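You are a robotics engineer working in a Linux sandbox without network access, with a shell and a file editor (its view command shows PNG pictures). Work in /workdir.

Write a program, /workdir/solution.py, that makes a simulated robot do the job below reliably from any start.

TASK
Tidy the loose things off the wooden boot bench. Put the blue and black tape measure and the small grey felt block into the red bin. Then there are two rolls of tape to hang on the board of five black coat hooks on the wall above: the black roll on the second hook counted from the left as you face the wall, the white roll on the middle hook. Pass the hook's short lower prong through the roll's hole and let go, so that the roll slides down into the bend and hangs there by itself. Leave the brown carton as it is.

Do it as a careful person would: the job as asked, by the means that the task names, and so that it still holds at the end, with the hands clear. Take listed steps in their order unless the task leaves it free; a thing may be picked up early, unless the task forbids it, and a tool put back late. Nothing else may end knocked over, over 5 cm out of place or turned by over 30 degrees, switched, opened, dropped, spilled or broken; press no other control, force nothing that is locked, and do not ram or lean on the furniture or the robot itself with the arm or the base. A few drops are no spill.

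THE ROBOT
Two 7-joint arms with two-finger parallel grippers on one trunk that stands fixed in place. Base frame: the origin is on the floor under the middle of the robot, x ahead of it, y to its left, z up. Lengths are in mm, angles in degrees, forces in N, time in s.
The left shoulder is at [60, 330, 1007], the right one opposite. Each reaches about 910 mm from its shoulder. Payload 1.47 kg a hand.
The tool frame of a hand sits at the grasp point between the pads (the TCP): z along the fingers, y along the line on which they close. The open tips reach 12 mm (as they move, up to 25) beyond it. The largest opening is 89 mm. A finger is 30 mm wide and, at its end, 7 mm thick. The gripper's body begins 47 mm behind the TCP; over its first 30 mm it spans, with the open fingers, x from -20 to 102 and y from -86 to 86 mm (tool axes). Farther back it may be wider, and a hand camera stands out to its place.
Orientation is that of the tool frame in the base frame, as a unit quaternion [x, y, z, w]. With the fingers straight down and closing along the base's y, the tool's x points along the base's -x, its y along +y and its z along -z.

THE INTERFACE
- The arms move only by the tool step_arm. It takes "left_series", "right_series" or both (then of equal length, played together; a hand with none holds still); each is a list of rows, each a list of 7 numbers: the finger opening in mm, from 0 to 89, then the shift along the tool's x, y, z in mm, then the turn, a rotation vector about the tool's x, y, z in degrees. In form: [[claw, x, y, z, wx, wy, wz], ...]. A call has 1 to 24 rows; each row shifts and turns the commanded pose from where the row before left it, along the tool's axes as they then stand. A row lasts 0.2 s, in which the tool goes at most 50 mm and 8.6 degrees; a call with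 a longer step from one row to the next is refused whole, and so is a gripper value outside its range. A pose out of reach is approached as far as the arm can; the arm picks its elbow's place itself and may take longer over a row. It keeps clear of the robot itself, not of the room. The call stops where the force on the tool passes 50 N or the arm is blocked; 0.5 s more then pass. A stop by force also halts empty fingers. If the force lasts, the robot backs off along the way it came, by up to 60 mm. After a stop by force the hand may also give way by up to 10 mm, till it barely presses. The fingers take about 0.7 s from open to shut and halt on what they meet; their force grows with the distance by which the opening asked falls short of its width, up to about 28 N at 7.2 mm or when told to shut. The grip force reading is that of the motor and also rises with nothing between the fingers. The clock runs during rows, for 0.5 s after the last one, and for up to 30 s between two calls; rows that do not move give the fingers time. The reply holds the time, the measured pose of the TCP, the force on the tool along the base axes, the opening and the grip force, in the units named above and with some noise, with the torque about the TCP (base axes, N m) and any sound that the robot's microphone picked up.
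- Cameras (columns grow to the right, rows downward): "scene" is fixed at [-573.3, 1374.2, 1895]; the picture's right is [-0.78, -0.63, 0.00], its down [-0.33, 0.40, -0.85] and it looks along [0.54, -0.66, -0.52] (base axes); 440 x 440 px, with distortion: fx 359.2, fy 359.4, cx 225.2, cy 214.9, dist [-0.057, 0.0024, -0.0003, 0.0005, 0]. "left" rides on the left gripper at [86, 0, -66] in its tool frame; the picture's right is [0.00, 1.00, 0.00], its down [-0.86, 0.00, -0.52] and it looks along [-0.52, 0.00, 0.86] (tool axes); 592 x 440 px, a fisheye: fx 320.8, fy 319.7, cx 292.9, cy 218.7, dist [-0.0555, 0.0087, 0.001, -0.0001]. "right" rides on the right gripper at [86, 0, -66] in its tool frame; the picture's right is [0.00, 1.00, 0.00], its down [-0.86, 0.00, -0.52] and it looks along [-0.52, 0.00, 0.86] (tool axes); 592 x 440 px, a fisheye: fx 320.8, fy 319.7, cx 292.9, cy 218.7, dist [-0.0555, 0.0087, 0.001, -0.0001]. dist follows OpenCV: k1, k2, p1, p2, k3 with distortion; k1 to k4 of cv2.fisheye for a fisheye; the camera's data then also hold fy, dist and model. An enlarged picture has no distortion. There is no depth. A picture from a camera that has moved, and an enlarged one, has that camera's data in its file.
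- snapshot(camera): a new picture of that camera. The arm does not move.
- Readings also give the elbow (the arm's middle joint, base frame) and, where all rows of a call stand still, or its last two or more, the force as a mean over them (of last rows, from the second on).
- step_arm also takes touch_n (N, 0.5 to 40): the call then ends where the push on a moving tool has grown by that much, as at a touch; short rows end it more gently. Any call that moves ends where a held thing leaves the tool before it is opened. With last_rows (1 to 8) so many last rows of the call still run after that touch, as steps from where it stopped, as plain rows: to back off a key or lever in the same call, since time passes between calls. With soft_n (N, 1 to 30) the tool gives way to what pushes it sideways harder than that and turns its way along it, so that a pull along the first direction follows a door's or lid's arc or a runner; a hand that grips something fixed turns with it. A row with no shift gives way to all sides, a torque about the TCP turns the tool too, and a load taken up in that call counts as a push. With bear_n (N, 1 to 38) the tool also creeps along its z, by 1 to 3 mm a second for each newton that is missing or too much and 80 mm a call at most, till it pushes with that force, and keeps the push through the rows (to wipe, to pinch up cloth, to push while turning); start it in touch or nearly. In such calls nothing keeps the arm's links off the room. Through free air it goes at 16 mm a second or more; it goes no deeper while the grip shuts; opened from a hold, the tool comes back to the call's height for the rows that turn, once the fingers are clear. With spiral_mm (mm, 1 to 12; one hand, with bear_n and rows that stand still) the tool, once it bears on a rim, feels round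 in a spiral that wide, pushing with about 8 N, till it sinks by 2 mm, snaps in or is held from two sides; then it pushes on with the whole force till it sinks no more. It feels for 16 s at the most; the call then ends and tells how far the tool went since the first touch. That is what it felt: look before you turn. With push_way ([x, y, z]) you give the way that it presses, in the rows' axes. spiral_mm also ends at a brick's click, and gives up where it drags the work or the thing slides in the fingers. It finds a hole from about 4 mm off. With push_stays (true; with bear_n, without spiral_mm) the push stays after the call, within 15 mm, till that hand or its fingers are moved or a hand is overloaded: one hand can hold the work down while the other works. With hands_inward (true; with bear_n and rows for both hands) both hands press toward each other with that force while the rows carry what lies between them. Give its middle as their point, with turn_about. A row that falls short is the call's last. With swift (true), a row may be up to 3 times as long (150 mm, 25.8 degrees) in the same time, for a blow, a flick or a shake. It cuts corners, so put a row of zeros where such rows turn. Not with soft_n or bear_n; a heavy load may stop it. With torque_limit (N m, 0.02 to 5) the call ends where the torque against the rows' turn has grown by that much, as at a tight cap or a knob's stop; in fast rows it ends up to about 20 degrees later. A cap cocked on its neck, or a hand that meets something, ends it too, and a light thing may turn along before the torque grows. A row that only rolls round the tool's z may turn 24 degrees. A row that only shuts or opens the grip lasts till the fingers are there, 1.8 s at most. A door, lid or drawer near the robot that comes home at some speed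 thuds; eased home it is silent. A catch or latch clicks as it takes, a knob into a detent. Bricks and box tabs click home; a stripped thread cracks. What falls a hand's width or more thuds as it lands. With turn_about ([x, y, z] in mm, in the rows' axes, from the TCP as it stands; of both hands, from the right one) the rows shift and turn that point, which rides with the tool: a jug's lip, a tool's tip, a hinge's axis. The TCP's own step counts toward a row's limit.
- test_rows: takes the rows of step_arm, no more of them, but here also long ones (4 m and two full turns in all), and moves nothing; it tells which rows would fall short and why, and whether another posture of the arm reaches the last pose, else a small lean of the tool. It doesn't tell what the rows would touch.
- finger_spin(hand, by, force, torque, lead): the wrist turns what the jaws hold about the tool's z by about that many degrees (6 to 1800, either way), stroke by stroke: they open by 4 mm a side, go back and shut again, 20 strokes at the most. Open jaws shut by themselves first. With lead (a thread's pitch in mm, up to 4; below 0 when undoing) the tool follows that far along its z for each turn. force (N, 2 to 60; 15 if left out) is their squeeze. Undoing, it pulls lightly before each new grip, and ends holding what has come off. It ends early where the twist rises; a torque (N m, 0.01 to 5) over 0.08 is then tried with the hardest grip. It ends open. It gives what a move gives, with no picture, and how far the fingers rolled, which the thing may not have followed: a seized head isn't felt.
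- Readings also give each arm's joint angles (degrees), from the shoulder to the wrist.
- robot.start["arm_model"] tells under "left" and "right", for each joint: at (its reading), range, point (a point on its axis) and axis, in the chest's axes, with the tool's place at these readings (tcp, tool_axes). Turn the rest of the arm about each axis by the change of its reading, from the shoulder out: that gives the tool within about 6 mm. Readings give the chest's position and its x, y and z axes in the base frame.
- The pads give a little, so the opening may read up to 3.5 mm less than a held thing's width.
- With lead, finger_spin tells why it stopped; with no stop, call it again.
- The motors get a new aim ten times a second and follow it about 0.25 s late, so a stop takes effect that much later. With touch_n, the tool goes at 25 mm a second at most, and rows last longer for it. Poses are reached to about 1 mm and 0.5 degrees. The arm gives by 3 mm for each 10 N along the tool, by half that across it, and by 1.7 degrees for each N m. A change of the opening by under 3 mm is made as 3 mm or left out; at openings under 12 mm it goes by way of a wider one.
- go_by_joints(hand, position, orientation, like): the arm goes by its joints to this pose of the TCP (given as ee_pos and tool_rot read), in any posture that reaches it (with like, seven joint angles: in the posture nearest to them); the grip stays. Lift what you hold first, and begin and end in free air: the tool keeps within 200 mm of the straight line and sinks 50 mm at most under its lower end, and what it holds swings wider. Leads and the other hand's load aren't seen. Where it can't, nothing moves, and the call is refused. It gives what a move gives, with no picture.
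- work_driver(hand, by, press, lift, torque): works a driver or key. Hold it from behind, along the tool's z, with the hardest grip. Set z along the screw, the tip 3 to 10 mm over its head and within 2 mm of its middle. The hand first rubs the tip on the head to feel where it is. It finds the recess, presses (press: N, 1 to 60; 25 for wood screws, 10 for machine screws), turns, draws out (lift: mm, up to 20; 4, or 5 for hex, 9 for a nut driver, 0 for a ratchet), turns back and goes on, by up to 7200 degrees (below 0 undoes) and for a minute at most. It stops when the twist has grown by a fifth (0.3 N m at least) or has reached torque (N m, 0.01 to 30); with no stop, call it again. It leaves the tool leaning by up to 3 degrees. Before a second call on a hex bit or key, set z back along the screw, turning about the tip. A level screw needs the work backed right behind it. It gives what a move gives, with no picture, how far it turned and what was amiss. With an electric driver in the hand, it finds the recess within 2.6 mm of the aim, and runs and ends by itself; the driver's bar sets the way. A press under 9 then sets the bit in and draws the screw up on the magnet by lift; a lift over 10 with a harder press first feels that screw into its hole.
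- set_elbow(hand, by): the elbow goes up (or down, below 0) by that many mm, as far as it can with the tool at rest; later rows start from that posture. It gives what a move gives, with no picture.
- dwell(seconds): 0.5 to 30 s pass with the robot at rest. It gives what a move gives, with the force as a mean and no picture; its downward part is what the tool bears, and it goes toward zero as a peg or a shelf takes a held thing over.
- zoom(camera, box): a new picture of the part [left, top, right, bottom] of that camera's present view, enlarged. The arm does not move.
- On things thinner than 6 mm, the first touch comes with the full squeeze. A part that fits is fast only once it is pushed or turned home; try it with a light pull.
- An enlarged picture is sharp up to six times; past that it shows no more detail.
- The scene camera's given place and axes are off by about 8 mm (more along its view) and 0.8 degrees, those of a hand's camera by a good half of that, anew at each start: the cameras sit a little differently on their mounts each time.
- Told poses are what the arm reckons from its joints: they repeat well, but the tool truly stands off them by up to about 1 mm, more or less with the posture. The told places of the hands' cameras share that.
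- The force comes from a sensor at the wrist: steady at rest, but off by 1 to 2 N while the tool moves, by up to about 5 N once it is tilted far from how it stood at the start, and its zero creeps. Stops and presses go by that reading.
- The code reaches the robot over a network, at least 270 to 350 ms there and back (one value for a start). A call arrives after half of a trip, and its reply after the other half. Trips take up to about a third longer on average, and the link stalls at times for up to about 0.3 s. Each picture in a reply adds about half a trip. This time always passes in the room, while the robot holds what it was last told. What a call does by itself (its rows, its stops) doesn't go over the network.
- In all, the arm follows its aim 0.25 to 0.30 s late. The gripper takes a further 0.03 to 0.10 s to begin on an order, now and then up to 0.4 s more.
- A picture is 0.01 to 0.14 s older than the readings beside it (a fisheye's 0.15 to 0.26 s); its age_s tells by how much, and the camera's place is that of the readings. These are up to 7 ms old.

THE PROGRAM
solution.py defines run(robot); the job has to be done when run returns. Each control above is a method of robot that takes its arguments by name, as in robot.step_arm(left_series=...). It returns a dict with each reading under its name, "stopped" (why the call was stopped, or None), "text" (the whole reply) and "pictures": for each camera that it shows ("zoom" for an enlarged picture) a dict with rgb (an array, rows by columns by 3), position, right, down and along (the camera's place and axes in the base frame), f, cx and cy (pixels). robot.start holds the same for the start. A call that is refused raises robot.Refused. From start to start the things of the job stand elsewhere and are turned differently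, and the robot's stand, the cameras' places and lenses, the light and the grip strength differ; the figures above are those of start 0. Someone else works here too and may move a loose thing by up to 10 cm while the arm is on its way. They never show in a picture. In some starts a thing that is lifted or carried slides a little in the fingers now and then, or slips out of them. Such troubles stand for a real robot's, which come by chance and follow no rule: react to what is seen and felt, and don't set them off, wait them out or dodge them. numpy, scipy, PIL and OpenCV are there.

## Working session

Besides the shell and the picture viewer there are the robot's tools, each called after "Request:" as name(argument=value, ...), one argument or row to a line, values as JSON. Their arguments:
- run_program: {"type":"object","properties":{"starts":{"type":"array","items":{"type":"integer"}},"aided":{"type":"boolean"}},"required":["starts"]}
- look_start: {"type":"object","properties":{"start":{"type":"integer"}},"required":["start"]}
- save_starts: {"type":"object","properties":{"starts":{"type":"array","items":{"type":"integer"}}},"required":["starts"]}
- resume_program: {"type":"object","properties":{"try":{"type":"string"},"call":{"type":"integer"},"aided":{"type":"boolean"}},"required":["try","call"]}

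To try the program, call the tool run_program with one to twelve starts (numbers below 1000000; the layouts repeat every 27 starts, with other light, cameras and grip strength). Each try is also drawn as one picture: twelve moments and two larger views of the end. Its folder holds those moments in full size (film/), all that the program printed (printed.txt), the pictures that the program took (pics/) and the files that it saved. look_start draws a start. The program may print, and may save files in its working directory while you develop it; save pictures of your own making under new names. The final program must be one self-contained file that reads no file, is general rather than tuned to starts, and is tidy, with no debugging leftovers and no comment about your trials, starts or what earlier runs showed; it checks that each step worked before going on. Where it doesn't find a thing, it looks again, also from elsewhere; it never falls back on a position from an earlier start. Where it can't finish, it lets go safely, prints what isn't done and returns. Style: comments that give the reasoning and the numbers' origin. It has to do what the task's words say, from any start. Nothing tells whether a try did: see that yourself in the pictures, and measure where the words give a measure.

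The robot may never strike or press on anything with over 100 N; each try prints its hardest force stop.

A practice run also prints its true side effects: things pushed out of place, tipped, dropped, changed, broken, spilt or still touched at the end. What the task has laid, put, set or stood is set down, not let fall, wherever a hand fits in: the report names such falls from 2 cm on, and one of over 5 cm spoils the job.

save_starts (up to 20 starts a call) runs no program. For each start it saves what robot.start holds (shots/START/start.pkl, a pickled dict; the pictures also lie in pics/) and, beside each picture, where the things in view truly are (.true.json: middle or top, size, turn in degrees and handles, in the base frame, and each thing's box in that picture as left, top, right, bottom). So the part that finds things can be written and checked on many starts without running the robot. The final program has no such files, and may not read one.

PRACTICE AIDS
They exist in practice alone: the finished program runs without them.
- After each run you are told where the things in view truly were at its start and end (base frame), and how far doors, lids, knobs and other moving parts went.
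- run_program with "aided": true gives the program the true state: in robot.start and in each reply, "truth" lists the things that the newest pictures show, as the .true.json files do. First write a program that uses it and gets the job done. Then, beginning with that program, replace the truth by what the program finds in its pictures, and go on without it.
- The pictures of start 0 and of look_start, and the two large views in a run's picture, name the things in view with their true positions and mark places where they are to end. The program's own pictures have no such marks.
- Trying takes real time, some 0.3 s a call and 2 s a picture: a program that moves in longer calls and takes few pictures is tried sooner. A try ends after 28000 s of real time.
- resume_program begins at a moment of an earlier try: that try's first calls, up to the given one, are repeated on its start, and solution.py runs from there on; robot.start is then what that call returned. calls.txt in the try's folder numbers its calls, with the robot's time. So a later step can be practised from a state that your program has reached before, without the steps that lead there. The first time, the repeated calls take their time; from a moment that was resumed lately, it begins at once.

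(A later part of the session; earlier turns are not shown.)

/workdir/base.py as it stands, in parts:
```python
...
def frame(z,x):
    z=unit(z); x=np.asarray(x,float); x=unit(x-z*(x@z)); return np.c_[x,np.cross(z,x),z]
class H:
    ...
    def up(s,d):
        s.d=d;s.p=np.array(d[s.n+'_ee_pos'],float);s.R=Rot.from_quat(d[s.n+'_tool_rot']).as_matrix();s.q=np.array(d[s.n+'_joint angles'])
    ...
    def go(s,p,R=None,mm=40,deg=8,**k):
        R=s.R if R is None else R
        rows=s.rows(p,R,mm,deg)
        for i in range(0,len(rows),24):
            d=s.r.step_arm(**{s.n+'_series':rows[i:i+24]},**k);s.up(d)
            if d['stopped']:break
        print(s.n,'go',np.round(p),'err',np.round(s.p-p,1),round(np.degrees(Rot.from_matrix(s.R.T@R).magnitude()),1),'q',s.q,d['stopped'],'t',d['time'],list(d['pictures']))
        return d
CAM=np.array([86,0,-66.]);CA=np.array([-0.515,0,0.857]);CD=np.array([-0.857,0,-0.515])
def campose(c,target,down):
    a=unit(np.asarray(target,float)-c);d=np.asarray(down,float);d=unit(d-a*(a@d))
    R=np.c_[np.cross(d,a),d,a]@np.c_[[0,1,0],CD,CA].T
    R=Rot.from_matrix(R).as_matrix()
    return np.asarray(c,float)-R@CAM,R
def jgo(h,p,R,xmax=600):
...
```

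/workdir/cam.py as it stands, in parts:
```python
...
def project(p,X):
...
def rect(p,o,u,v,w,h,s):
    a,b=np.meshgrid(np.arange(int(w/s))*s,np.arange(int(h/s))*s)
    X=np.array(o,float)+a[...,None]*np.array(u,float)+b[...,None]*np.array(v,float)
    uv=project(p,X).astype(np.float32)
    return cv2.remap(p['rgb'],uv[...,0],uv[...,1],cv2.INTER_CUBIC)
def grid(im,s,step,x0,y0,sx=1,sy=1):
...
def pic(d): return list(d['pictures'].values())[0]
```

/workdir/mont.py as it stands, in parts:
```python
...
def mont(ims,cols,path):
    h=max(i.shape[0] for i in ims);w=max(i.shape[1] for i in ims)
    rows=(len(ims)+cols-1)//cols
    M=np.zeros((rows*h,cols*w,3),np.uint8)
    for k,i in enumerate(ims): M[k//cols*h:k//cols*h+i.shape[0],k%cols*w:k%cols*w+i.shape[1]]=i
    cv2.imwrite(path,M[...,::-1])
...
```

Request:
run_program(
  starts=[1],
  aided=true,
)

```text
start 1: the program ran to its end; ended at 46 s after 30 calls; force stops 0; side effects: none; picture: runs/006_start1/film.png
truly, at the start (base frame, mm): tape measure middle [421.0, -97.0, 493.0], turned -38.0 degrees; parts bin middle [477.0, -421.0, 490.0], turned -112.0 degrees; felt block middle [459.0, 41.0, 477.0], turned 88.0 degrees; tape roll middle [590.0, 250.0, 480.0], turned -90.0 degrees; second coat hooks hook top [645.0, 240.0, 1568.0], turned -90.0 degrees; tape roll middle [590.0, 110.0, 480.0], turned -90.0 degrees; third coat hooks hook top [645.0, 100.0, 1568.0], turned -90.0 degrees
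truly, at the end (base frame, mm): parts bin middle [477.0, -421.0, 490.0], turned -112.0 degrees; tape roll middle [590.0, 250.0, 480.0], turned -90.0 degrees; second coat hooks hook top [645.0, 240.0, 1568.0], turned -90.0 degrees; tape roll middle [590.0, 110.0, 480.0], turned -90.0 degrees; third coat hooks hook top [645.0, 100.0, 1568.0], turned -90.0 degrees
left jgo [ 430.   49. 1300.] err [ 0.  -0.   0.2] want [ 55. -21. -32. 102.  44.  73. 108.] got [ 53. -20. -30. 102.  45.  73. 108.] dq 242.0 dt 5.6 None 
right jgo [ 430. -330. 1180.] err [ 0.2  0.1 -0.3] want [  75.  -33.  -48.   97.  -25.  105. -155.] got [  73.  -32.  -48.   98.  -24.  104. -156.] dq 20.0 dt 7.0 None 
right jgo [ 430. -330. 1180.] err [0.2 0.3 0.5] want [ 54. -24. -39.  98. -15. 100. -75.] got [ 53. -23. -38.  98. -15. 100. -75.] dq 81.0 dt 3.5 None 
right jgo [ 430. -330. 1180.] err [-0.1 -0.1  0.2] want [ 39. -20. -29.  99. -10.  99.   7.] got [ 36. -20. -27.  99.  -9.  99.   6.] dq 82.0 dt 3.6 None 
right jgo [ 300 -400 1229] err [-0.2  0.1  0. ] want [  98.  -65.  -26.   95.  -39.  141. -126.] got [  66.  -52.  -30.   99.  -28.  125. -151.] dq 132.0 dt 4.1 None 
left jgo [ 400  330 1500] err [-0.5  0.  -0.3] want [-20. -53.   9. 119.  35.  26. 155.] got [ 54. -34.  -7.  84. 117. -57.  41.] dq 73.0 dt 23.5 None 
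left jgo [ 538.  380. 1564.] err [ 0.2 -0.1  0.2] want [-76. -20.  39.  66.  47.  61. 155.] got [-73. -19.  38.  66.  45.  60. 156.] dq 130.0 dt 4.0 None 
no IK [ 551.58544981  447.93785468 1562.5863915 ]
left jgo [ 400  330 1500] err [-0.8  0.4  0.1] want [-52. -58.  16. 115.  70.  46. 136.] got [-50. -58.  15. 115.  68.  44. 137.] dq 49.0 dt 3.1 None 
left jgo [ 300  450 1300] err [-0.6  0.4  0.3] want [-63. -24.  20.  79.   9. 123. 141.] got [-63. -24.  20.  79.   9. 123. 141.] dq 79.0 dt 2.8 None 
right jgo [ 380 -300 1500] err [-0.3  0.2 -0.3] want [  76.  -62.  -11.  115.  -86.   68. -129.] got [  72.  -61.  -11.  115.  -83.   65. -129.] dq 57.0 dt 15.8 None 
right jgo [ 485. -213. 1553.] err [-0.3  0.4  0.2] want [  95.  -18.  -80.   53. -136.  -47. -138.] got [  93.  -16.  -82.   54. -130.  -48. -140.] dq 112.0 dt 3.3 None 
refused [ 527.88097757 -260.95228681 1552.94366492] [ 99. -54. -48.  88.   4.  32.  50.] it found no way there; nothing moved
refused [ 539.40867616 -255.00010795 1542.94366492] [105. -56. -50.  84.   3.  37.  48.] it found no way there; nothing moved
```

```bash
cd /workdir; python3 -c "
from cam import *;from mont import mont
S=pickle.load(open('runs/006_start1/S.pkl','rb'));print(list(S))
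ims=[]
for k in ['g0','g1','g2']:
    p=S[k];im=rect(p,[430+150,-330,1180+270],[-1,0,0],[0,0,-1],300,310,0.5);ims.append(grid(im,0.5,10,150,270,-1,-1))
mont(ims,3,'view/a.png')
ims=[]
for k in ['w55','w20']:
    p=S[k];im=rect(p,[430+100,-330,1180+130],[-1,0,0],[0,0,-1],200,170,0.3);ims.append(grid(im,0.3,10,100,130,-1,-1))
mont(ims,2,'view/b.png')
mont([S[k]['rgb'] for k in ['h0','k0']],2,'view/c.png')
"
```

```text
['g0_full', 'g0', 'g1_full', 'g1', 'w55_full', 'w55', 'w20_full', 'w20', 'g2_full', 'g2', 'h0_full', 'h0', 'k0_full', 'k0']
```

View /workdir/view/a.png

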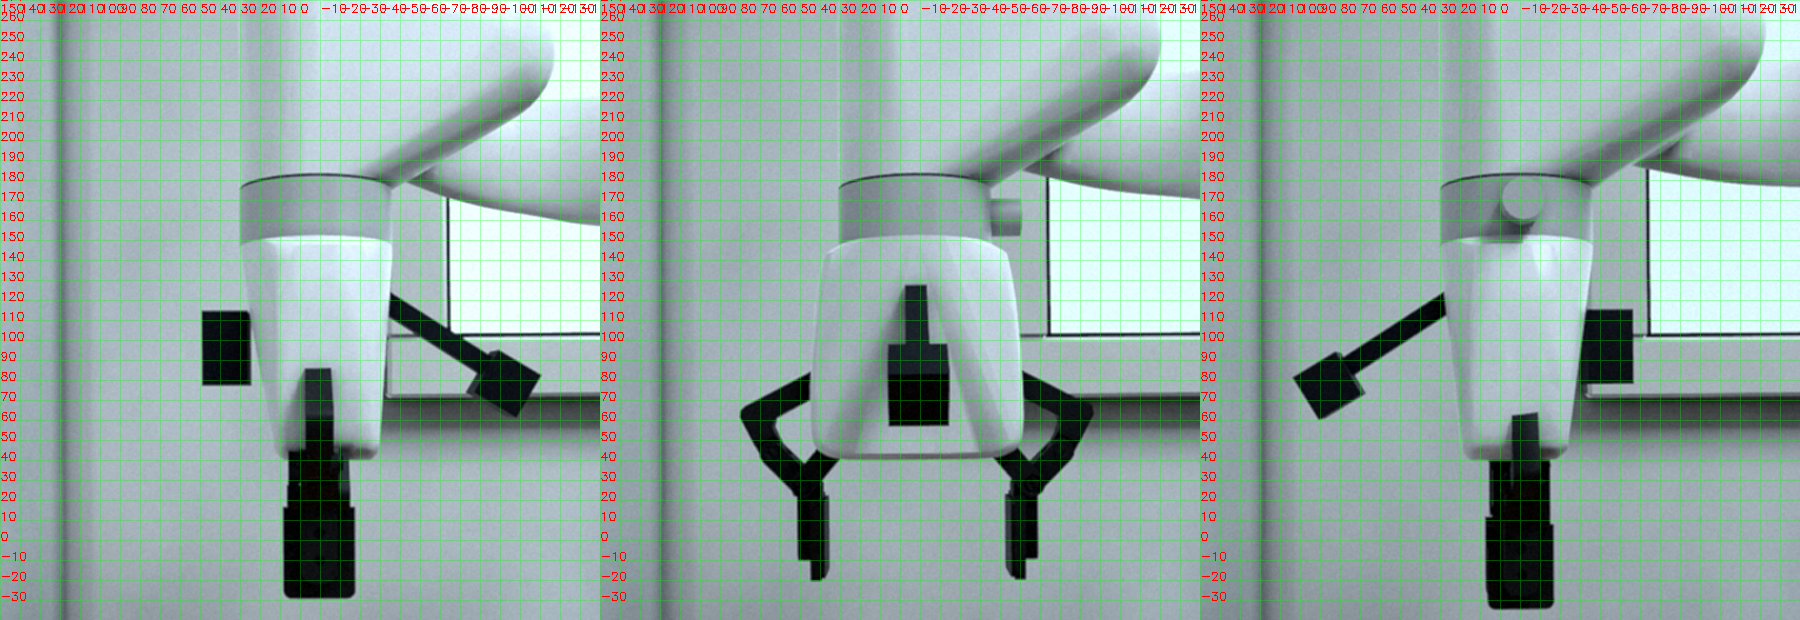

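View /workdir/view/b.png

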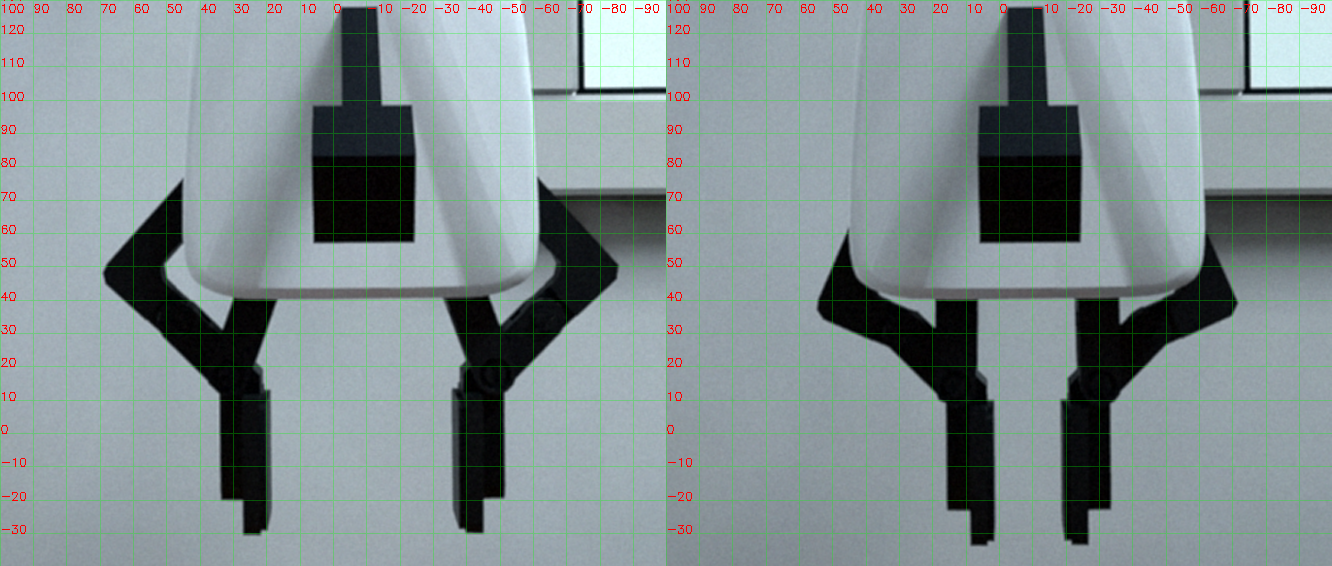

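View /workdir/view/c.png

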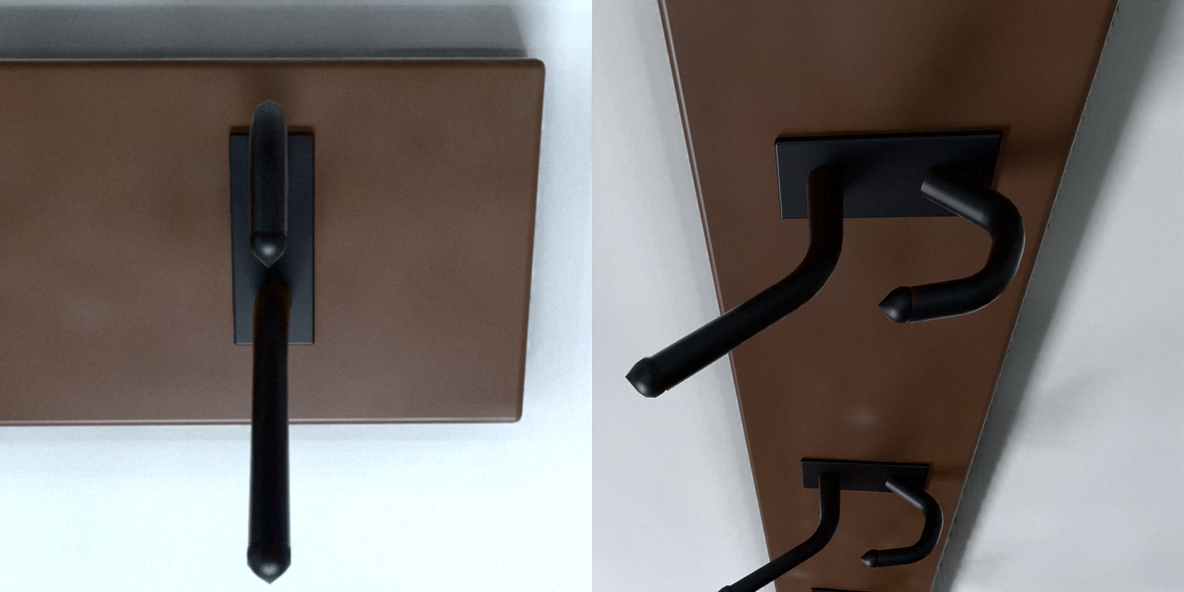

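```bash
cd /workdir; python3 -c "
from cam import *;from mont import mont
S=pickle.load(open('runs/006_start1/S.pkl','rb'))
ims=[]
for k,y in [('k0',-180),('k0',-40)]:
    im=rect(S[k],[600,y,1610],[1,0,0],[0,0,-1],100,115,0.125)
    im=(255*(im/255)**0.6).astype(np.uint8)
    ims.append(grid(im,0.125,5,600,1610,1,-1))
mont(ims,2,'view/a.png')
"
```

```text
(no output)
```

View /workdir/view/a.png

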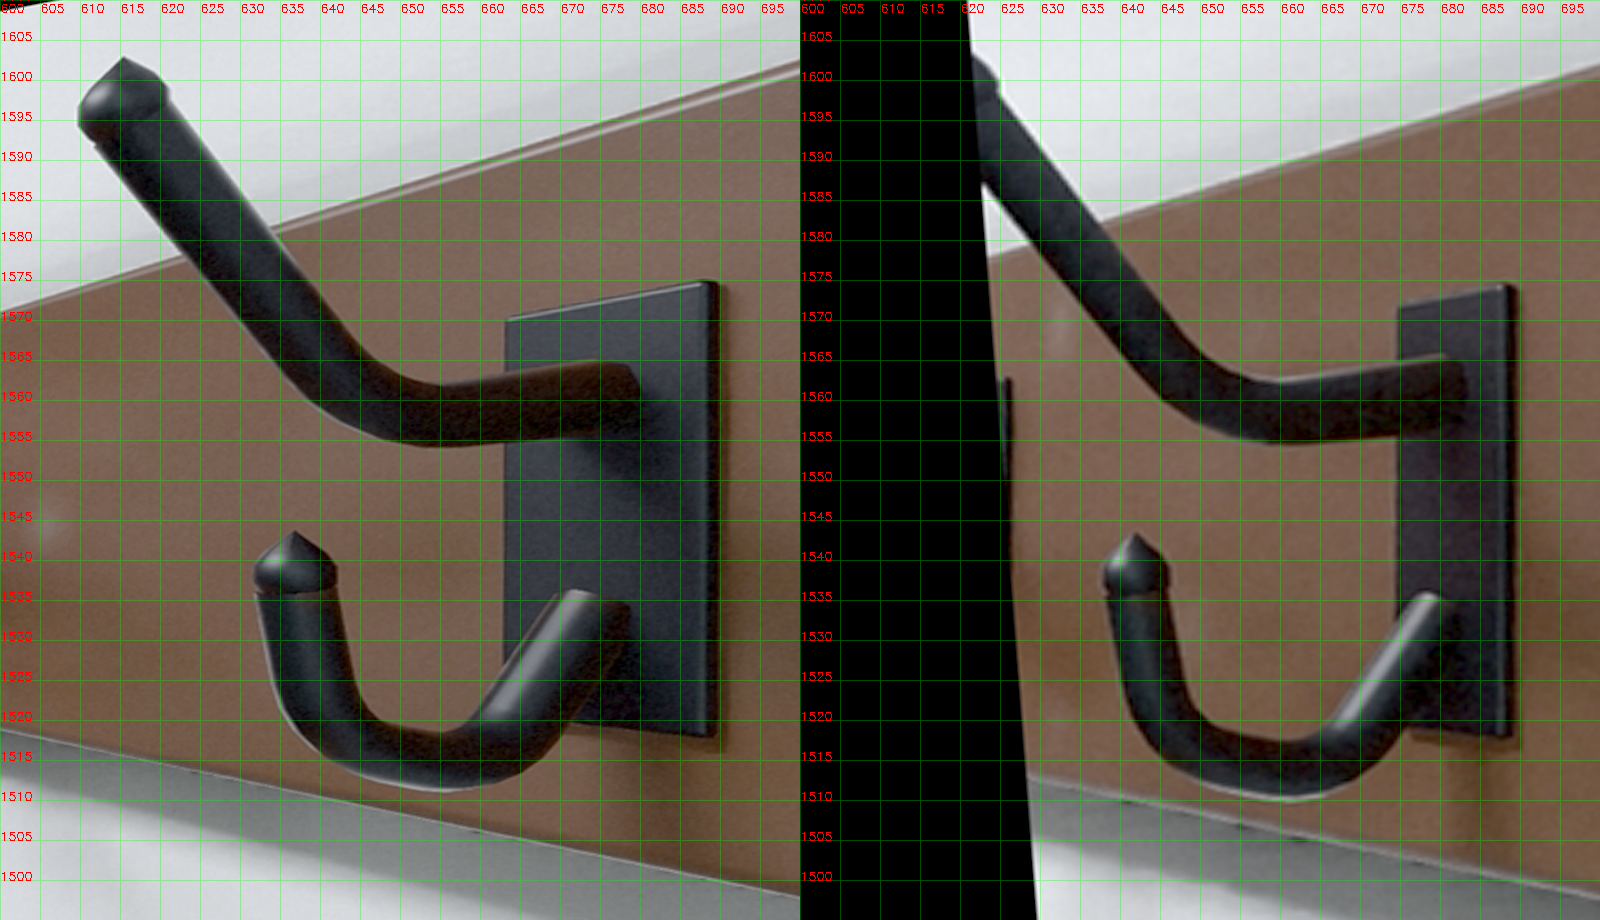

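View /workdir/runs/006_start1/film.png

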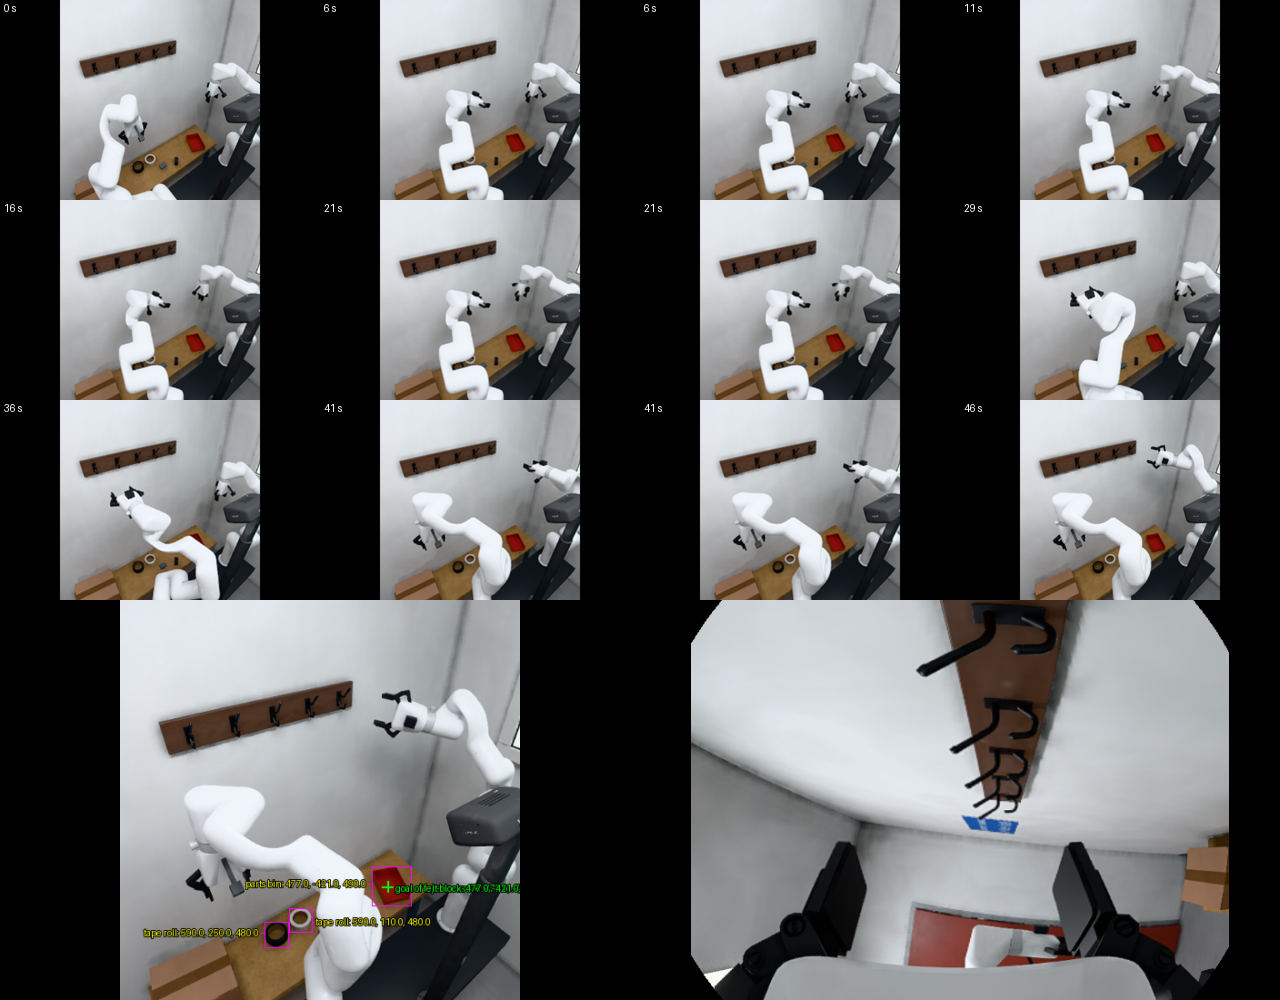

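```bash
cd /workdir; ls runs/006_start1/film; cat runs/006_start1/calls.txt | head -40; cat shots/1/pics/000_scene.true.json
```

```text
00_0s.png
01_6s.png
02_6s.png
03_11s.png
04_16s.png
05_21s.png
06_21s.png
07_29s.png
08_36s.png
09_41s.png
10_41s.png
11_46s.png
1 5.6 s go_by_joints
2 7.0 s go_by_joints
3 7.3 s snapshot
4 7.8 s zoom
5 10.5 s go_by_joints
6 10.8 s snapshot
7 11.3 s zoom
8 12.9 s step_arm
9 13.2 s snapshot
10 13.7 s zoom
11 15.2 s step_arm
12 15.6 s snapshot
13 16.0 s zoom
14 18.8 s go_by_joints
15 19.1 s snapshot
16 19.6 s zoom
17 21.4 s step_arm
18 25.5 s go_by_joints
19 29.1 s go_by_joints
20 33.1 s go_by_joints
21 33.5 s snapshot
22 33.9 s zoom
23 36.2 s go_by_joints
24 39.0 s go_by_joints
25 41.3 s go_by_joints
26 44.6 s go_by_joints
27 44.9 s snapshot
28 45.3 s zoom
{"time_s": 0.0, "things": [{"name": "tape measure", "centre": [421.0, -97.0, 493.0], "size": [72.0, 32.0, 67.0], "yaw": -38.0, "tilt": 1, "foot_top_z": [460.0, 527.0], "box": [251, 344, 260, 364]}, {"name": "parts bin", "centre": [477.0, -421.0, 490.0], "size": [150.0, 200.0, 60.0], "yaw": -112.0, "tilt": 0, "foot_top_z": [460.0, 520.0], "box": [277, 293, 320, 336]}, {"name": "felt block", "centre": [459.0, 41.0, 477.0], "size": [70.0, 50.0, 35.0], "yaw": 88.0, "tilt": 0, "foot_top_z": [460.0, 495.0], "box": [218, 356, 235, 375]}, {"name": "tape roll", "centre": [590.0, 250.0, 480.0], "size": [112.0, 112.0, 40.0], "yaw": -90.0, "tilt": 0, "foot_top_z": [460.0, 500.0], "box": [159, 354, 185, 382]}, {"name": "second coat hooks hook", "top": [645.0, 240.0, 1568.0], "size": [8.0, 15.0], "yaw": -90.0}, {"name": "tape roll", "centre": [590.0, 110.0, 480.0], "size": [112.0, 112.0, 40.0], "yaw": -90.0, "tilt": 0, "foot_top_z": [460.0, 500.0], "box": [186, 339, 211, 365]}, {"name": "third coat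 hooks hook", "top": [645.0, 100.0, 1568.0], "size": [8.0, 15.0], "yaw": -90.0}]}
```

```bash
cd /workdir; cat kin.py cam.py base.py > solution.py; cat >> solution.py <<'E'
def run(robot):
    L=H(robot,'left')
    L.go([450,240,1500],frame([1,0,0],[0,0,-1]))
    Rr=frame([1,0,0],[0,-1,0])
    d=L.go([500,240,1500],Rr)
    if np.degrees(Rot.from_matrix(L.R.T@Rr).magnitude())>3:
        Rr=frame([1,0,0],[0,1,0]);L.go([450,240,1500],frame([1,0,0],[0,0,-1]));L.go([500,240,1500],Rr)
    import io,contextlib
    for z in [1490,1504,1510,1516,1524,1532,1536,1539,1542,1545,1548,1551,1554,1558,1564,1572,1580,1590,1600]:
        # inner face of the upper finger at z
        with contextlib.redirect_stdout(io.StringIO()):
            x0=585 if z>1560 else 605
            L.go([x0,240,z-44.5],Rr);L.go([x0,240,z-44.5],Rr)
            d=L.go([675,240,z-44.5],Rr,mm=4,touch_n=3)
            p=L.p.copy();f=d['left_contact_force']
            L.go([585 if z>=1558 else 605,240,z-44.5],Rr)
        print(z,'tip x',round(p[0]+12,1),'inner z',round(p[2]+44.5,1),f,d['left_moment'],d['stopped'])
E
```

```text
(no output)
```

Request:
run_program(
  starts=[1],
  aided=true,
)

```text
start 1: the program ran to its end; ended at 121 s after 78 calls; force stops 0; side effects: none; picture: runs/007_start1/film.png
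truly, at the start (base frame, mm): tape measure middle [421.0, -97.0, 493.0], turned -38.0 degrees; parts bin middle [477.0, -421.0, 490.0], turned -112.0 degrees; felt block middle [459.0, 41.0, 477.0], turned 88.0 degrees; tape roll middle [590.0, 250.0, 480.0], turned -90.0 degrees; second coat hooks hook top [645.0, 240.0, 1568.0], turned -90.0 degrees; tape roll middle [590.0, 110.0, 480.0], turned -90.0 degrees; third coat hooks hook top [645.0, 100.0, 1568.0], turned -90.0 degrees
truly, at the end (base frame, mm): tape measure middle [421.0, -97.0, 493.0], turned -38.0 degrees; parts bin middle [477.0, -421.0, 490.0], turned -112.0 degrees; felt block middle [459.0, 41.0, 477.0], turned 88.0 degrees; tape roll middle [590.0, 250.0, 480.0], turned -90.0 degrees; second coat hooks hook top [645.0, 240.0, 1568.0], turned -90.0 degrees; tape roll middle [590.0, 110.0, 480.0], turned -90.0 degrees; third coat hooks hook top [645.0, 100.0, 1568.0], turned -90.0 degrees
, -0.02] stopped in row 18 (left hand): the force on the tool changed by as much as was asked; the commanded pose now lies on the row's line, as far along as the tool got
1545 tip x 654.8 inner z 1545.3 [-0.6, -0.1, -1.2] [-0.04, -0.03, 0.02] stopped in row 12 (left hand): the force on the tool changed by as much as was asked; the commanded pose now lies on the row's line, as far along as the tool got
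1548 tip x 651.0 inner z 1547.7 [0.1, 0.0, -0.2] [-0.05, -0.01, -0.02] stopped in row 11 (left hand): the force on the tool changed by as much as was asked; the commanded pose now lies on the row's line, as far along as the tool got
1551 tip x 646.3 inner z 1551.6 [-0.5, 0.3, -0.7] [-0.06, -0.05, -0.03] stopped in row 9 (left hand): the force on the tool changed by as much as was asked; the commanded pose now lies on the row's line, as far along as the tool got
1554 tip x 644.7 inner z 1553.1 [-1.0, -0.2, -1.2] [-0.03, -0.06, -0.02] stopped in row 9 (left hand): the force on the tool changed by as much as was asked; the commanded pose now lies on the row's line, as far along as the tool got
1558 tip x 639.2 inner z 1558.6 [-1.3, 0.2, -0.9] [-0.05, -0.03, -0.04] stopped in row 8 (left hand): the force on the tool changed by as much as was asked; the commanded pose now lies on the row's line, as far along as the tool got
1564 tip x 634.2 inner z 1564.5 [-1.2, 0.1, -1.0] [-0.07, -0.02, 0.01] stopped in row 11 (left hand): the force on the tool changed by as much as was asked; the commanded pose now lies on the row's line, as far along as the tool got
1572 tip x 628.7 inner z 1572.1 [-0.7, -0.5, -1.3] [-0.02, -0.02, -0.03] stopped in row 10 (left hand): the force on the tool changed by as much as was asked; the commanded pose now lies on the row's line, as far along as the tool got
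1580 tip x 622.4 inner z 1579.9 [-0.1, 0.0, 0.0] [-0.05, 0.01, -0.01] stopped in row 8 (left hand): the force on the tool changed by as much as was asked; the commanded pose now lies on the row's line, as far along as the tool got
1590 tip x 613.7 inner z 1590.7 [0.0, -0.1, -0.1] [-0.05, 0.0, -0.01] stopped in row 6 (left hand): the force on the tool changed by as much as was asked; the commanded pose now lies on the row's line, as far along as the tool got
1600 tip x 615.4 inner z 1601.1 [0.1, -0.1, 1.5] [-0.05, -0.03, -0.01] stopped in row 7 (left hand): the force on the tool changed by as much as was asked; the commanded pose now lies on the row's line, as far along as the tool got
```

```bash
cd /workdir; cut -c1-110 runs/007_start1/printed.txt
```

```text
left go [ 450  240 1500] err [-0.1  0.9 -0.3] 0.3 q [  86.5  -51.6  -20.6  108.8  -94.5   67.7 -122.3] None t 
left go [ 500  240 1500] err [ 0.1 -0.8  0.9] 0.4 q [  93.3  -49.4  -28.9  104.5 -100.2   64.7  -32. ] None t 
1490 tip x 687.7 inner z 1489.2 [0.0, -0.3, -0.8] [-0.04, -0.1, 0.01] None
1504 tip x 649.2 inner z 1504.9 [-0.4, 0.2, 0.1] [-0.05, -0.01, -0.03] stopped in row 11 (left hand): the forc
1510 tip x 642.8 inner z 1510.1 [-0.8, 0.3, -1.2] [-0.06, -0.03, -0.02] stopped in row 8 (left hand): the forc
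1516 tip x 640.8 inner z 1515.5 [-0.4, -0.1, -0.7] [-0.03, -0.03, -0.04] stopped in row 8 (left hand): the for
1524 tip x 637.5 inner z 1523.8 [-1.1, -0.3, -1.1] [-0.04, -0.01, -0.01] stopped in row 7 (left hand): the for
1532 tip x 635.2 inner z 1531.6 [-0.2, -0.2, -0.3] [-0.06, -0.02, 0.01] stopped in row 7 (left hand): the forc
1536 tip x 635.5 inner z 1536.5 [-0.1, -0.1, -0.1] [-0.05, 0.0, 0.0] stopped in row 7 (left hand): the force o
1539 tip x 637.0 inner z 1538.9 [-0.6, 0.1, -0.1] [-0.05, -0.03, -0.03] stopped in row 7 (left hand): the forc
1542 tip x 680.9 inner z 1541.0 [0.0, 0.0, -0.3] [-0.04, -0.02, -0.02] stopped in row 18 (left hand): the forc
1545 tip x 654.8 inner z 1545.3 [-0.6, -0.1, -1.2] [-0.04, -0.03, 0.02] stopped in row 12 (left hand): the for
1548 tip x 651.0 inner z 1547.7 [0.1, 0.0, -0.2] [-0.05, -0.01, -0.02] stopped in row 11 (left hand): the forc
1551 tip x 646.3 inner z 1551.6 [-0.5, 0.3, -0.7] [-0.06, -0.05, -0.03] stopped in row 9 (left hand): the forc
1554 tip x 644.7 inner z 1553.1 [-1.0, -0.2, -1.2] [-0.03, -0.06, -0.02] stopped in row 9 (left hand): the for
1558 tip x 639.2 inner z 1558.6 [-1.3, 0.2, -0.9] [-0.05, -0.03, -0.04] stopped in row 8 (left hand): the forc
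1564 tip x 634.2 inner z 1564.5 [-1.2, 0.1, -1.0] [-0.07, -0.02, 0.01] stopped in row 11 (left hand): the forc
1572 tip x 628.7 inner z 1572.1 [-0.7, -0.5, -1.3] [-0.02, -0.02, -0.03] stopped in row 10 (left hand): the fo
1580 tip x 622.4 inner z 1579.9 [-0.1, 0.0, 0.0] [-0.05, 0.01, -0.01] stopped in row 8 (left hand): the force 
1590 tip x 613.7 inner z 1590.7 [0.0, -0.1, -0.1] [-0.05, 0.0, -0.01] stopped in row 6 (left hand): the force 
1600 tip x 615.4 inner z 1601.1 [0.1, -0.1, 1.5] [-0.05, -0.03, -0.01] stopped in row 7 (left hand): the force
```

```bash
cd /workdir; cat >> base.py <<'E'
def truth(d,name,near=None):
    T=[t for t in d['truth'] if t['name']==name]
    if near is not None: T.sort(key=lambda t:np.linalg.norm(np.array(t['centre'])-near))
    return T[0] if T else None
def grip(h,w):
    h.g=w;d=h.r.step_arm(**{h.n+'_series':[[w,0,0,0,0,0,0]]});h.up(d);print('grip',w,d[h.n+'_gripper_width'],d[h.n+'_gripper_force'],d[h.n+'_contact_force']);return d
def quiet(f,*a,**k):
    import io,contextlib
    with contextlib.redirect_stdout(io.StringIO()): return f(*a,**k)
E
cat kin.py cam.py base.py > solution.py; cat >> solution.py <<'E'
def run(robot):
    L=H(robot,'left');R=H(robot,'right');S={}
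    al=np.radians(30)
    Rg=frame([np.sin(al),0,-np.cos(al)],[-1,0,0])
    c=np.array([590,250,480.])
    P=c+[0,43,8.5]-5*Rg[:,2]
    L.g=50
    L.go(P+[-60,0,200],Rg);L.go(P+[0,0,60],Rg);L.go(P,Rg,mm=10,touch_n=6)
    grip(L,0);S['g']=pic(robot.snapshot(camera='left'))
    d=L.go(P+[0,0,60],Rg,mm=10);print(robot.dwell(seconds=1)['left_contact_force'],d['left_moment'])
    d=robot.snapshot(camera='left');S['l']=pic(d);t=truth(d,'tape roll',L.p);print(t,'in tool',L.R.T@(np.array(t['centre'])-L.p))
    L.go([450,293,800],Rg);L.go([450,293,1200],Rg,mm=30)
    be=np.radians(32)
    Rh=Rot.from_rotvec([0,-(90-32),0],degrees=True).as_matrix()@Rg
    L.go([500,283,1480],Rh,mm=30,deg=6)
    d=robot.snapshot(camera='left');S['h']=pic(d);t=truth(d,'tape roll',L.p);ct=L.R.T@(np.array(t['centre'])-L.p);print(t,'in tool',ct)
    jgo(R,*campose([470,-60,1480],[650,240,1530],[0,0,1]))
    S['r']=pic(robot.snapshot(camera='right'))
    pickle.dump(S,open('S.pkl','wb'))
E
```

```text
(no output)
```

Request:
run_program(
  starts=[1],
  aided=true,
)

```text
start 1: the program ran to its end; ended at 27 s after 13 calls; force stops 0; side effects: tape is still touched; picture: runs/008_start1/film.png
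truly, at the start (base frame, mm): tape measure middle [421.0, -97.0, 493.0], turned -38.0 degrees; parts bin middle [477.0, -421.0, 490.0], turned -112.0 degrees; felt block middle [459.0, 41.0, 477.0], turned 88.0 degrees; tape roll middle [590.0, 250.0, 480.0], turned -90.0 degrees; second coat hooks hook top [645.0, 240.0, 1568.0], turned -90.0 degrees; tape roll middle [590.0, 110.0, 480.0], turned -90.0 degrees; third coat hooks hook top [645.0, 100.0, 1568.0], turned -90.0 degrees
truly, at the end (base frame, mm): tape measure middle [421.0, -97.0, 493.0], turned -38.0 degrees; parts bin middle [477.0, -421.0, 490.0], turned -112.0 degrees; felt block middle [459.0, 41.0, 477.0], turned 88.0 degrees; tape roll middle [513.0, 241.0, 1475.0], turned -90.0 degrees; second coat hooks hook top [645.0, 240.0, 1568.0], turned -90.0 degrees; tape roll middle [590.0, 110.0, 480.0], turned -90.0 degrees; third coat hooks hook top [645.0, 100.0, 1568.0], turned -90.0 degrees
left go [528. 293. 693.] err [-1.1  0.3  0.2] 0.2 q [ 101.   -83.5 -111.1  139.2 -132.4   59.7 -106.2] None t 3.8 []
left go [588. 293. 553.] err [ 1.   0.1 -0.6] 0.2 q [ 115.9  -98.1 -123.5  112.2 -145.    50.  -105.4] None t 5.5 []
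left go [588. 293. 493.] err [0.8 0.9 1.6] 0.2 q [ 123.2  -99.4 -130.1  102.3 -149.1   42.7  -98.3] None t 9.6 []
grip 0 24.8 27.9 [-0.5, 0.9, 2.7]
left go [588. 293. 553.] err [-1.3 -0.6 -0.8] 0.3 q [ 120.6  -91.5 -127.1  111.5 -143.2   45.4  -98.8] None t 14.5 []
[0.1, 0.0, -1.2] [0.05, -0.03, -0.01]
{'name': 'tape roll', 'centre': [589.0, 250.0, 538.0], 'size': [112.0, 112.0, 40.0], 'yaw': -89.0, 'tilt': 1, 'foot_top_z': [517.0, 559.0]} in tool [  4.67882228 -42.34075971  13.67364945]
left go [450 293 800] err [ 1.  -0.2  0. ] 0.3 q [  83.7  -59.1  -91.3  157.3 -111.7   49.4 -102.8] None t 19.3 []
left go [ 450  293 1200] err [-0.3 -0.3  0.1] 0.2 q [  78.1  -53.9  -33.9  118.2  -49.6   87.1 -136.1] None t 23.0 []
left go [ 500  283 1480] err [-1.2  1.5  0.7] 0.4 q [  77.   -50.4  -28.1  108.5  -89.9   53.6 -125. ] None t 25.8 []
{'name': 'tape roll', 'centre': [513.0, 242.0, 1475.0], 'size': [112.0, 112.0, 40.0], 'yaw': -90.0, 'tilt': 58, 'foot_top_z': [1417.0, 1534.0]} in tool [  5.29780378 -42.54021962  14.23527273]
no IK [ 518.48328086   20.80546809 1533.58962403]
```

```bash
cd /workdir; cat kin.py cam.py base.py > solution.py; cat >> solution.py <<'E'
def run(robot):
    st=pickle.load(open('/workdir/shots/1/start.pkl','rb')) if False else None
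    print(list(robot.start))
    d=robot.dwell(seconds=0.5)
    for k in d:
        if k not in robot.start: robot.start[k]=d[k]
    L=H(robot,'left');R=H(robot,'right');S={};L.g=0;L.up(d);R.up(d)
    a=np.radians(40);Rr=frame([np.cos(a),np.sin(a),0.3],[np.sin(a),-np.cos(a),0])
    R.go([380,-300,1450],frame([1,0,0],[0,0,-1]))
    R.go(np.array([490,-70,1510])-Rr@CAM,Rr)
    def look(n):
        p=pic(robot.snapshot(camera='right'));u,v=project(p,[645,240,1535])
        d=robot.zoom(camera='right',box=[int(u-70),int(v-70),int(u+70),int(v+70)]);S[n]=pic(d)
        t=truth(d,'tape roll',L.p);print('   ',n,t['centre'],t['tilt'],t['yaw'],'in tool',(L.R.T@(np.array(t['centre'])-L.p)).round(1));return t
    ct=np.array([5.2,-42.5,14.2]);Rh=L.R.copy()
    be=np.radians(32);dd=np.array([np.cos(be),0,-np.sin(be)]);n=np.array([np.sin(be),0,np.cos(be)])
    G=np.array([646.2,240,1547])
    def at(s,off=0): return G+s*dd+(off-47)*n-Rh@ct
    L.go(at(-55,-3),Rh);L.go(at(-34),Rh,mm=5);L.go(at(-34),Rh);look('pre')
    for s in np.arange(-30,12,3):
        d=quiet(L.go,at(s),Rh,mm=1,touch_n=15);f=np.array(robot.dwell(seconds=0.5)['left_contact_force'])+[0,0,1.2]
        print(s,'at',round((L.p-at(0))@dd,1),round((L.p-at(0))@n,1),'f',round(f@dd,1),round(f@n,1),round(f[1],1),d['left_gripper_width'],bool(d['stopped']))
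        if s in(-18,-6,9) or d['stopped']: look(f's{s}')
        if np.linalg.norm(f)>22: break
    pickle.dump(S,open('S.pkl','wb'))
E
```

```text
(no output)
```

Request:
resume_program(
  try="runs/008_start1",
  call=13,
  aided=true,
)

```text
start 1: the program ran to its end; ended at 84 s after 42 calls; force stops 0; side effects: tape is still touched; picture: runs/009_start1/film.png
truly, at the start (base frame, mm): tape measure middle [421.0, -97.0, 493.0], turned -38.0 degrees; parts bin middle [477.0, -421.0, 490.0], turned -112.0 degrees; felt block middle [459.0, 41.0, 477.0], turned 88.0 degrees; tape roll middle [590.0, 250.0, 480.0], turned -90.0 degrees; second coat hooks hook top [645.0, 240.0, 1568.0], turned -90.0 degrees; tape roll middle [590.0, 110.0, 480.0], turned -90.0 degrees; third coat hooks hook top [645.0, 100.0, 1568.0], turned -90.0 degrees
truly, at the end (base frame, mm): tape measure middle [421.0, -97.0, 493.0], turned -38.0 degrees; parts bin middle [477.0, -421.0, 490.0], turned -112.0 degrees; felt block middle [459.0, 41.0, 477.0], turned 88.0 degrees; tape roll middle [627.0, 239.0, 1504.0], turned -90.0 degrees; second coat hooks hook top [645.0, 240.0, 1568.0], turned -90.0 degrees; tape roll middle [590.0, 110.0, 480.0], turned -90.0 degrees; third coat hooks hook top [645.0, 100.0, 1568.0], turned -90.0 degrees
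['stopped', 'text', 'time', 'left_ee_pos', 'left_tool_rot', 'left_contact_force', 'left_moment', 'left_gripper_width', 'left_gripper_force', 'left_joint angles', 'left_elbow', 'right_ee_pos', 'right_tool_rot', 'right_contact_force', 'right_moment', 'right_gripper_width', 'right_gripper_force', 'right_joint angles', 'right_elbow', 'chest position', 'chest axes', 'taken', 'truth', 'pictures', 'arm_model']
right go [ 380 -300 1450] err [-0.1  0.2  0.3] 0.1 q [  52.7  -64.3  -11.7  126.1  -74.9   48.9 -127.7] None t 31.3 []
right go [ 483.   37. 1529.] err [-0.5  0.2  0.1] 0.2 q [  60.9   -6.5  -26.9   75.4 -121.4   -7.8 -149.7] None t 34.6 []
left go [ 559.  282. 1539.] err [1.1 0.2 0.8] 0.0 q [  88.4  -37.8  -40.    87.3  -84.8   50.2 -133.2] None t 36.2 []
left go [ 578.  282. 1531.] err [-0.5 -0.4 -0.5] 0.0 q [  89.6  -36.8  -43.6   87.1  -85.1   47.6 -132.3] None t 38.1 []
left go [ 578.  282. 1531.] err [-0.2  0.1 -0.1] 0.1 q [  89.7  -36.8  -43.7   87.   -85.1   47.5 -132.3] None t 39.1 []
    pre [591.0, 240.0, 1526.0] 58 -90.0 in tool [  4.4 -42.6  12.9]
-30 at -30.1 -0.2 f 0.1 -0.0 -0.1 24.8 False
-27 at -26.8 0.2 f 0.1 -0.0 -0.1 24.8 False
-24 at -23.7 -0.5 f 0.0 0.1 0.0 24.8 False
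-21 at -21.3 0.4 f 0.1 -0.0 -0.1 24.8 False
-18 at -18.1 -0.4 f 0.0 0.0 -0.1 24.8 False
    s-18 [605.0, 240.0, 1517.0] 58 -90.0 in tool [  4.6 -42.4  13.5]
-15 at -14.8 -0.0 f 0.1 -0.1 0.0 24.8 False
-12 at -12.0 -0.1 f 0.1 -0.0 0.0 24.8 False
-9 at -8.8 0.6 f -0.1 -0.1 0.0 24.8 False
-6 at -6.3 -0.0 f -0.1 0.1 -0.1 24.8 False
    s-6 [615.0, 240.0, 1511.0] 58 -90.0 in tool [  4.7 -42.4  13.3]
-3 at -2.3 0.0 f 0.1 -0.1 0.0 24.8 False
0 at -0.1 -0.3 f -0.1 -0.1 -0.1 24.8 False
3 at 2.4 0.3 f 0.1 -0.0 0.1 24.8 False
6 at 6.8 -0.1 f -0.1 0.2 0.0 24.8 False
9 at 7.8 0.1 f -0.1 0.0 -0.2 24.8 False
    s9 [627.0, 239.0, 1504.0] 58 -90.0 in tool [  4.1 -42.7  13.2]
```

```bash
cd /workdir; python3 -c "
from cam import *;from mont import mont
S=pickle.load(open('runs/009_start1/S.pkl','rb'))
mont([np.ascontiguousarray(np.rot90(S[k]['rgb'],-1)) for k in S],4,'view/a.png')
"
```

```text
(no output)
```

View /workdir/view/a.png

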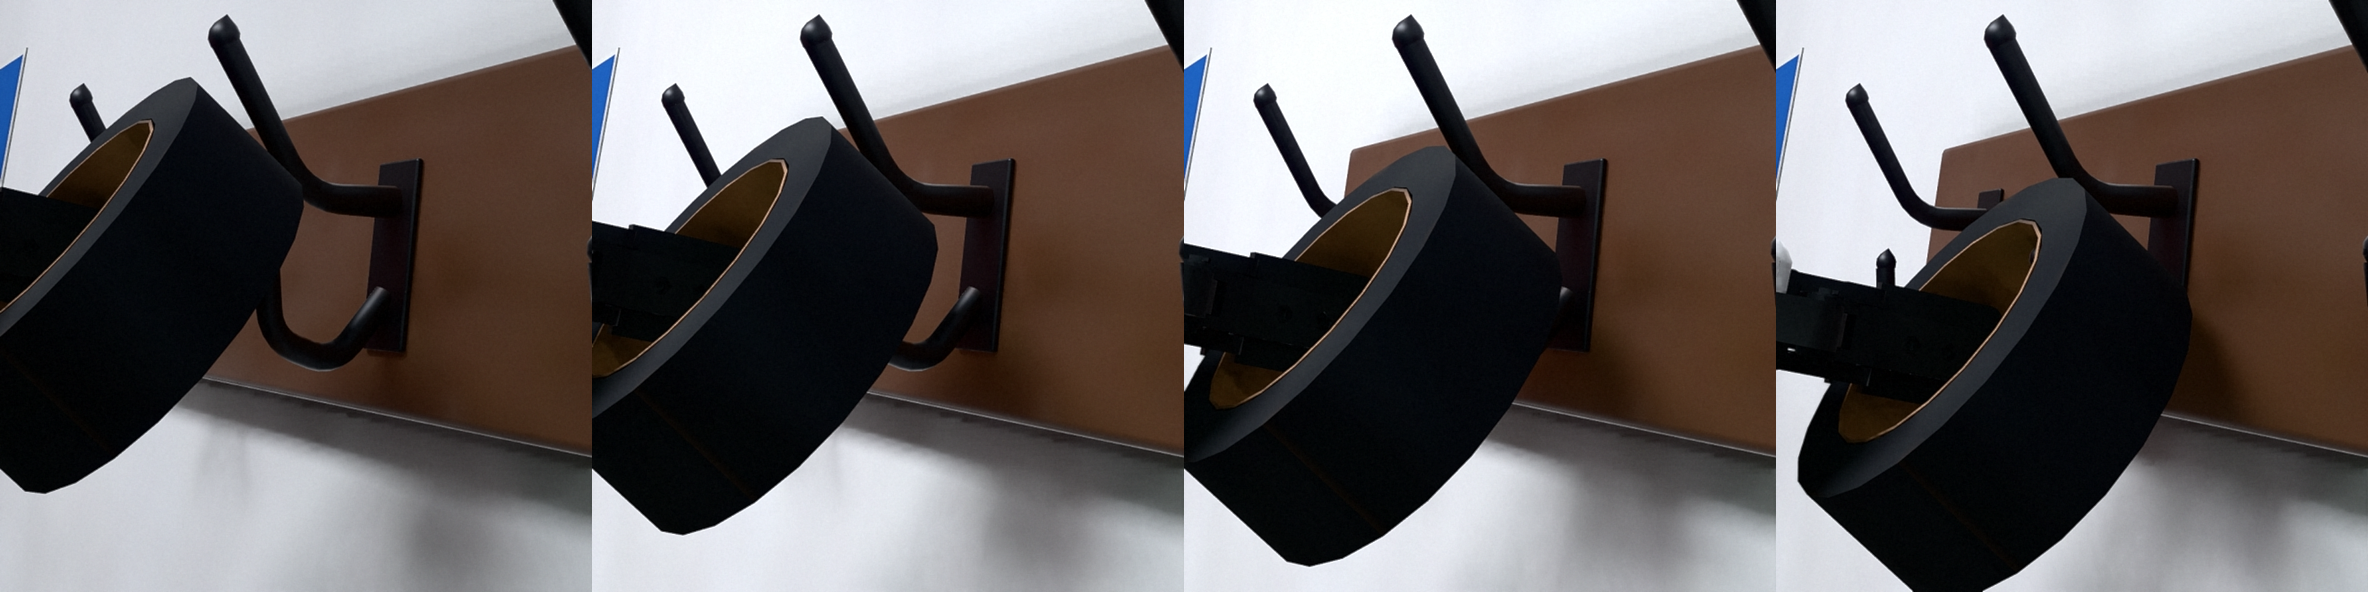

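```bash
cd /workdir; cat kin.py cam.py base.py > solution.py; cat >> solution.py <<'E'
def run(robot):
    d=robot.dwell(seconds=0.5)
    L=H(robot,'left') if 'left_ee_pos' in robot.start else None
    for k in d:
        if k not in robot.start: robot.start[k]=d[k]
    L=H(robot,'left');R=H(robot,'right');S={};L.g=0;L.up(d);R.up(d)
    def look(n):
        p=pic(robot.snapshot(camera='right'));u,v=project(p,[645,240,1520])
        d=robot.zoom(camera='right',box=[int(u-80),int(v-80),int(u+80),int(v+80)]);S[n]=pic(d)
        t=truth(d,'tape roll',L.p);print('   ',n,t['centre'],t['tilt'],t['yaw'],'in tool',(L.R.T@(np.array(t['centre'])-L.p)).round(1));return t
    ct=np.array([5.2,-42.5,14.2]);Rh=frame([np.cos(np.radians(2)),0,-np.sin(np.radians(2))],[0,0,-1])
    be=np.radians(32);dd=np.array([np.cos(be),0,-np.sin(be)]);n=np.array([np.sin(be),0,np.cos(be)])
    G=np.array([646.2,240,1547])
    def at(s,off=0): return G+s*dd+(off-47)*n-Rh@ct
    def rep(tag):
        f=np.array(robot.dwell(seconds=0.5)['left_contact_force'])+[0,0,1.2]
        print(tag,'at',round((L.p-at(0))@dd,1),round((L.p-at(0))@n,1),'f',round(f@dd,1),round(f@n,1),round(f[1],1));return f
    quiet(L.go,at(-3),Rh,mm=2)
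    for sg in (1,-1):
        for o in range(1,9):
            quiet(L.go,at(-3,sg*o),Rh);f=rep(sg*o)
            if np.linalg.norm(f)>5: break
        quiet(L.go,at(-3),Rh)
    for s in np.arange(8,30,2):
        quiet(L.go,at(s),Rh,mm=2);f=rep(s)
        if np.linalg.norm(f)>4: break
    quiet(L.go,at(s-3),Rh);look('in')
    grip(L,34);look('open');grip(L,50);look('open2')
    L.go(L.p-[70,0,0],Rh,mm=10);robot.dwell(seconds=3);look('away')
    L.go(L.p-[60,40,0],Rh);robot.dwell(seconds=20);look('later');S['l']=pic(robot.snapshot(camera='left'))
    pickle.dump(S,open('S.pkl','wb'))
E
```

```text
(no output)
```

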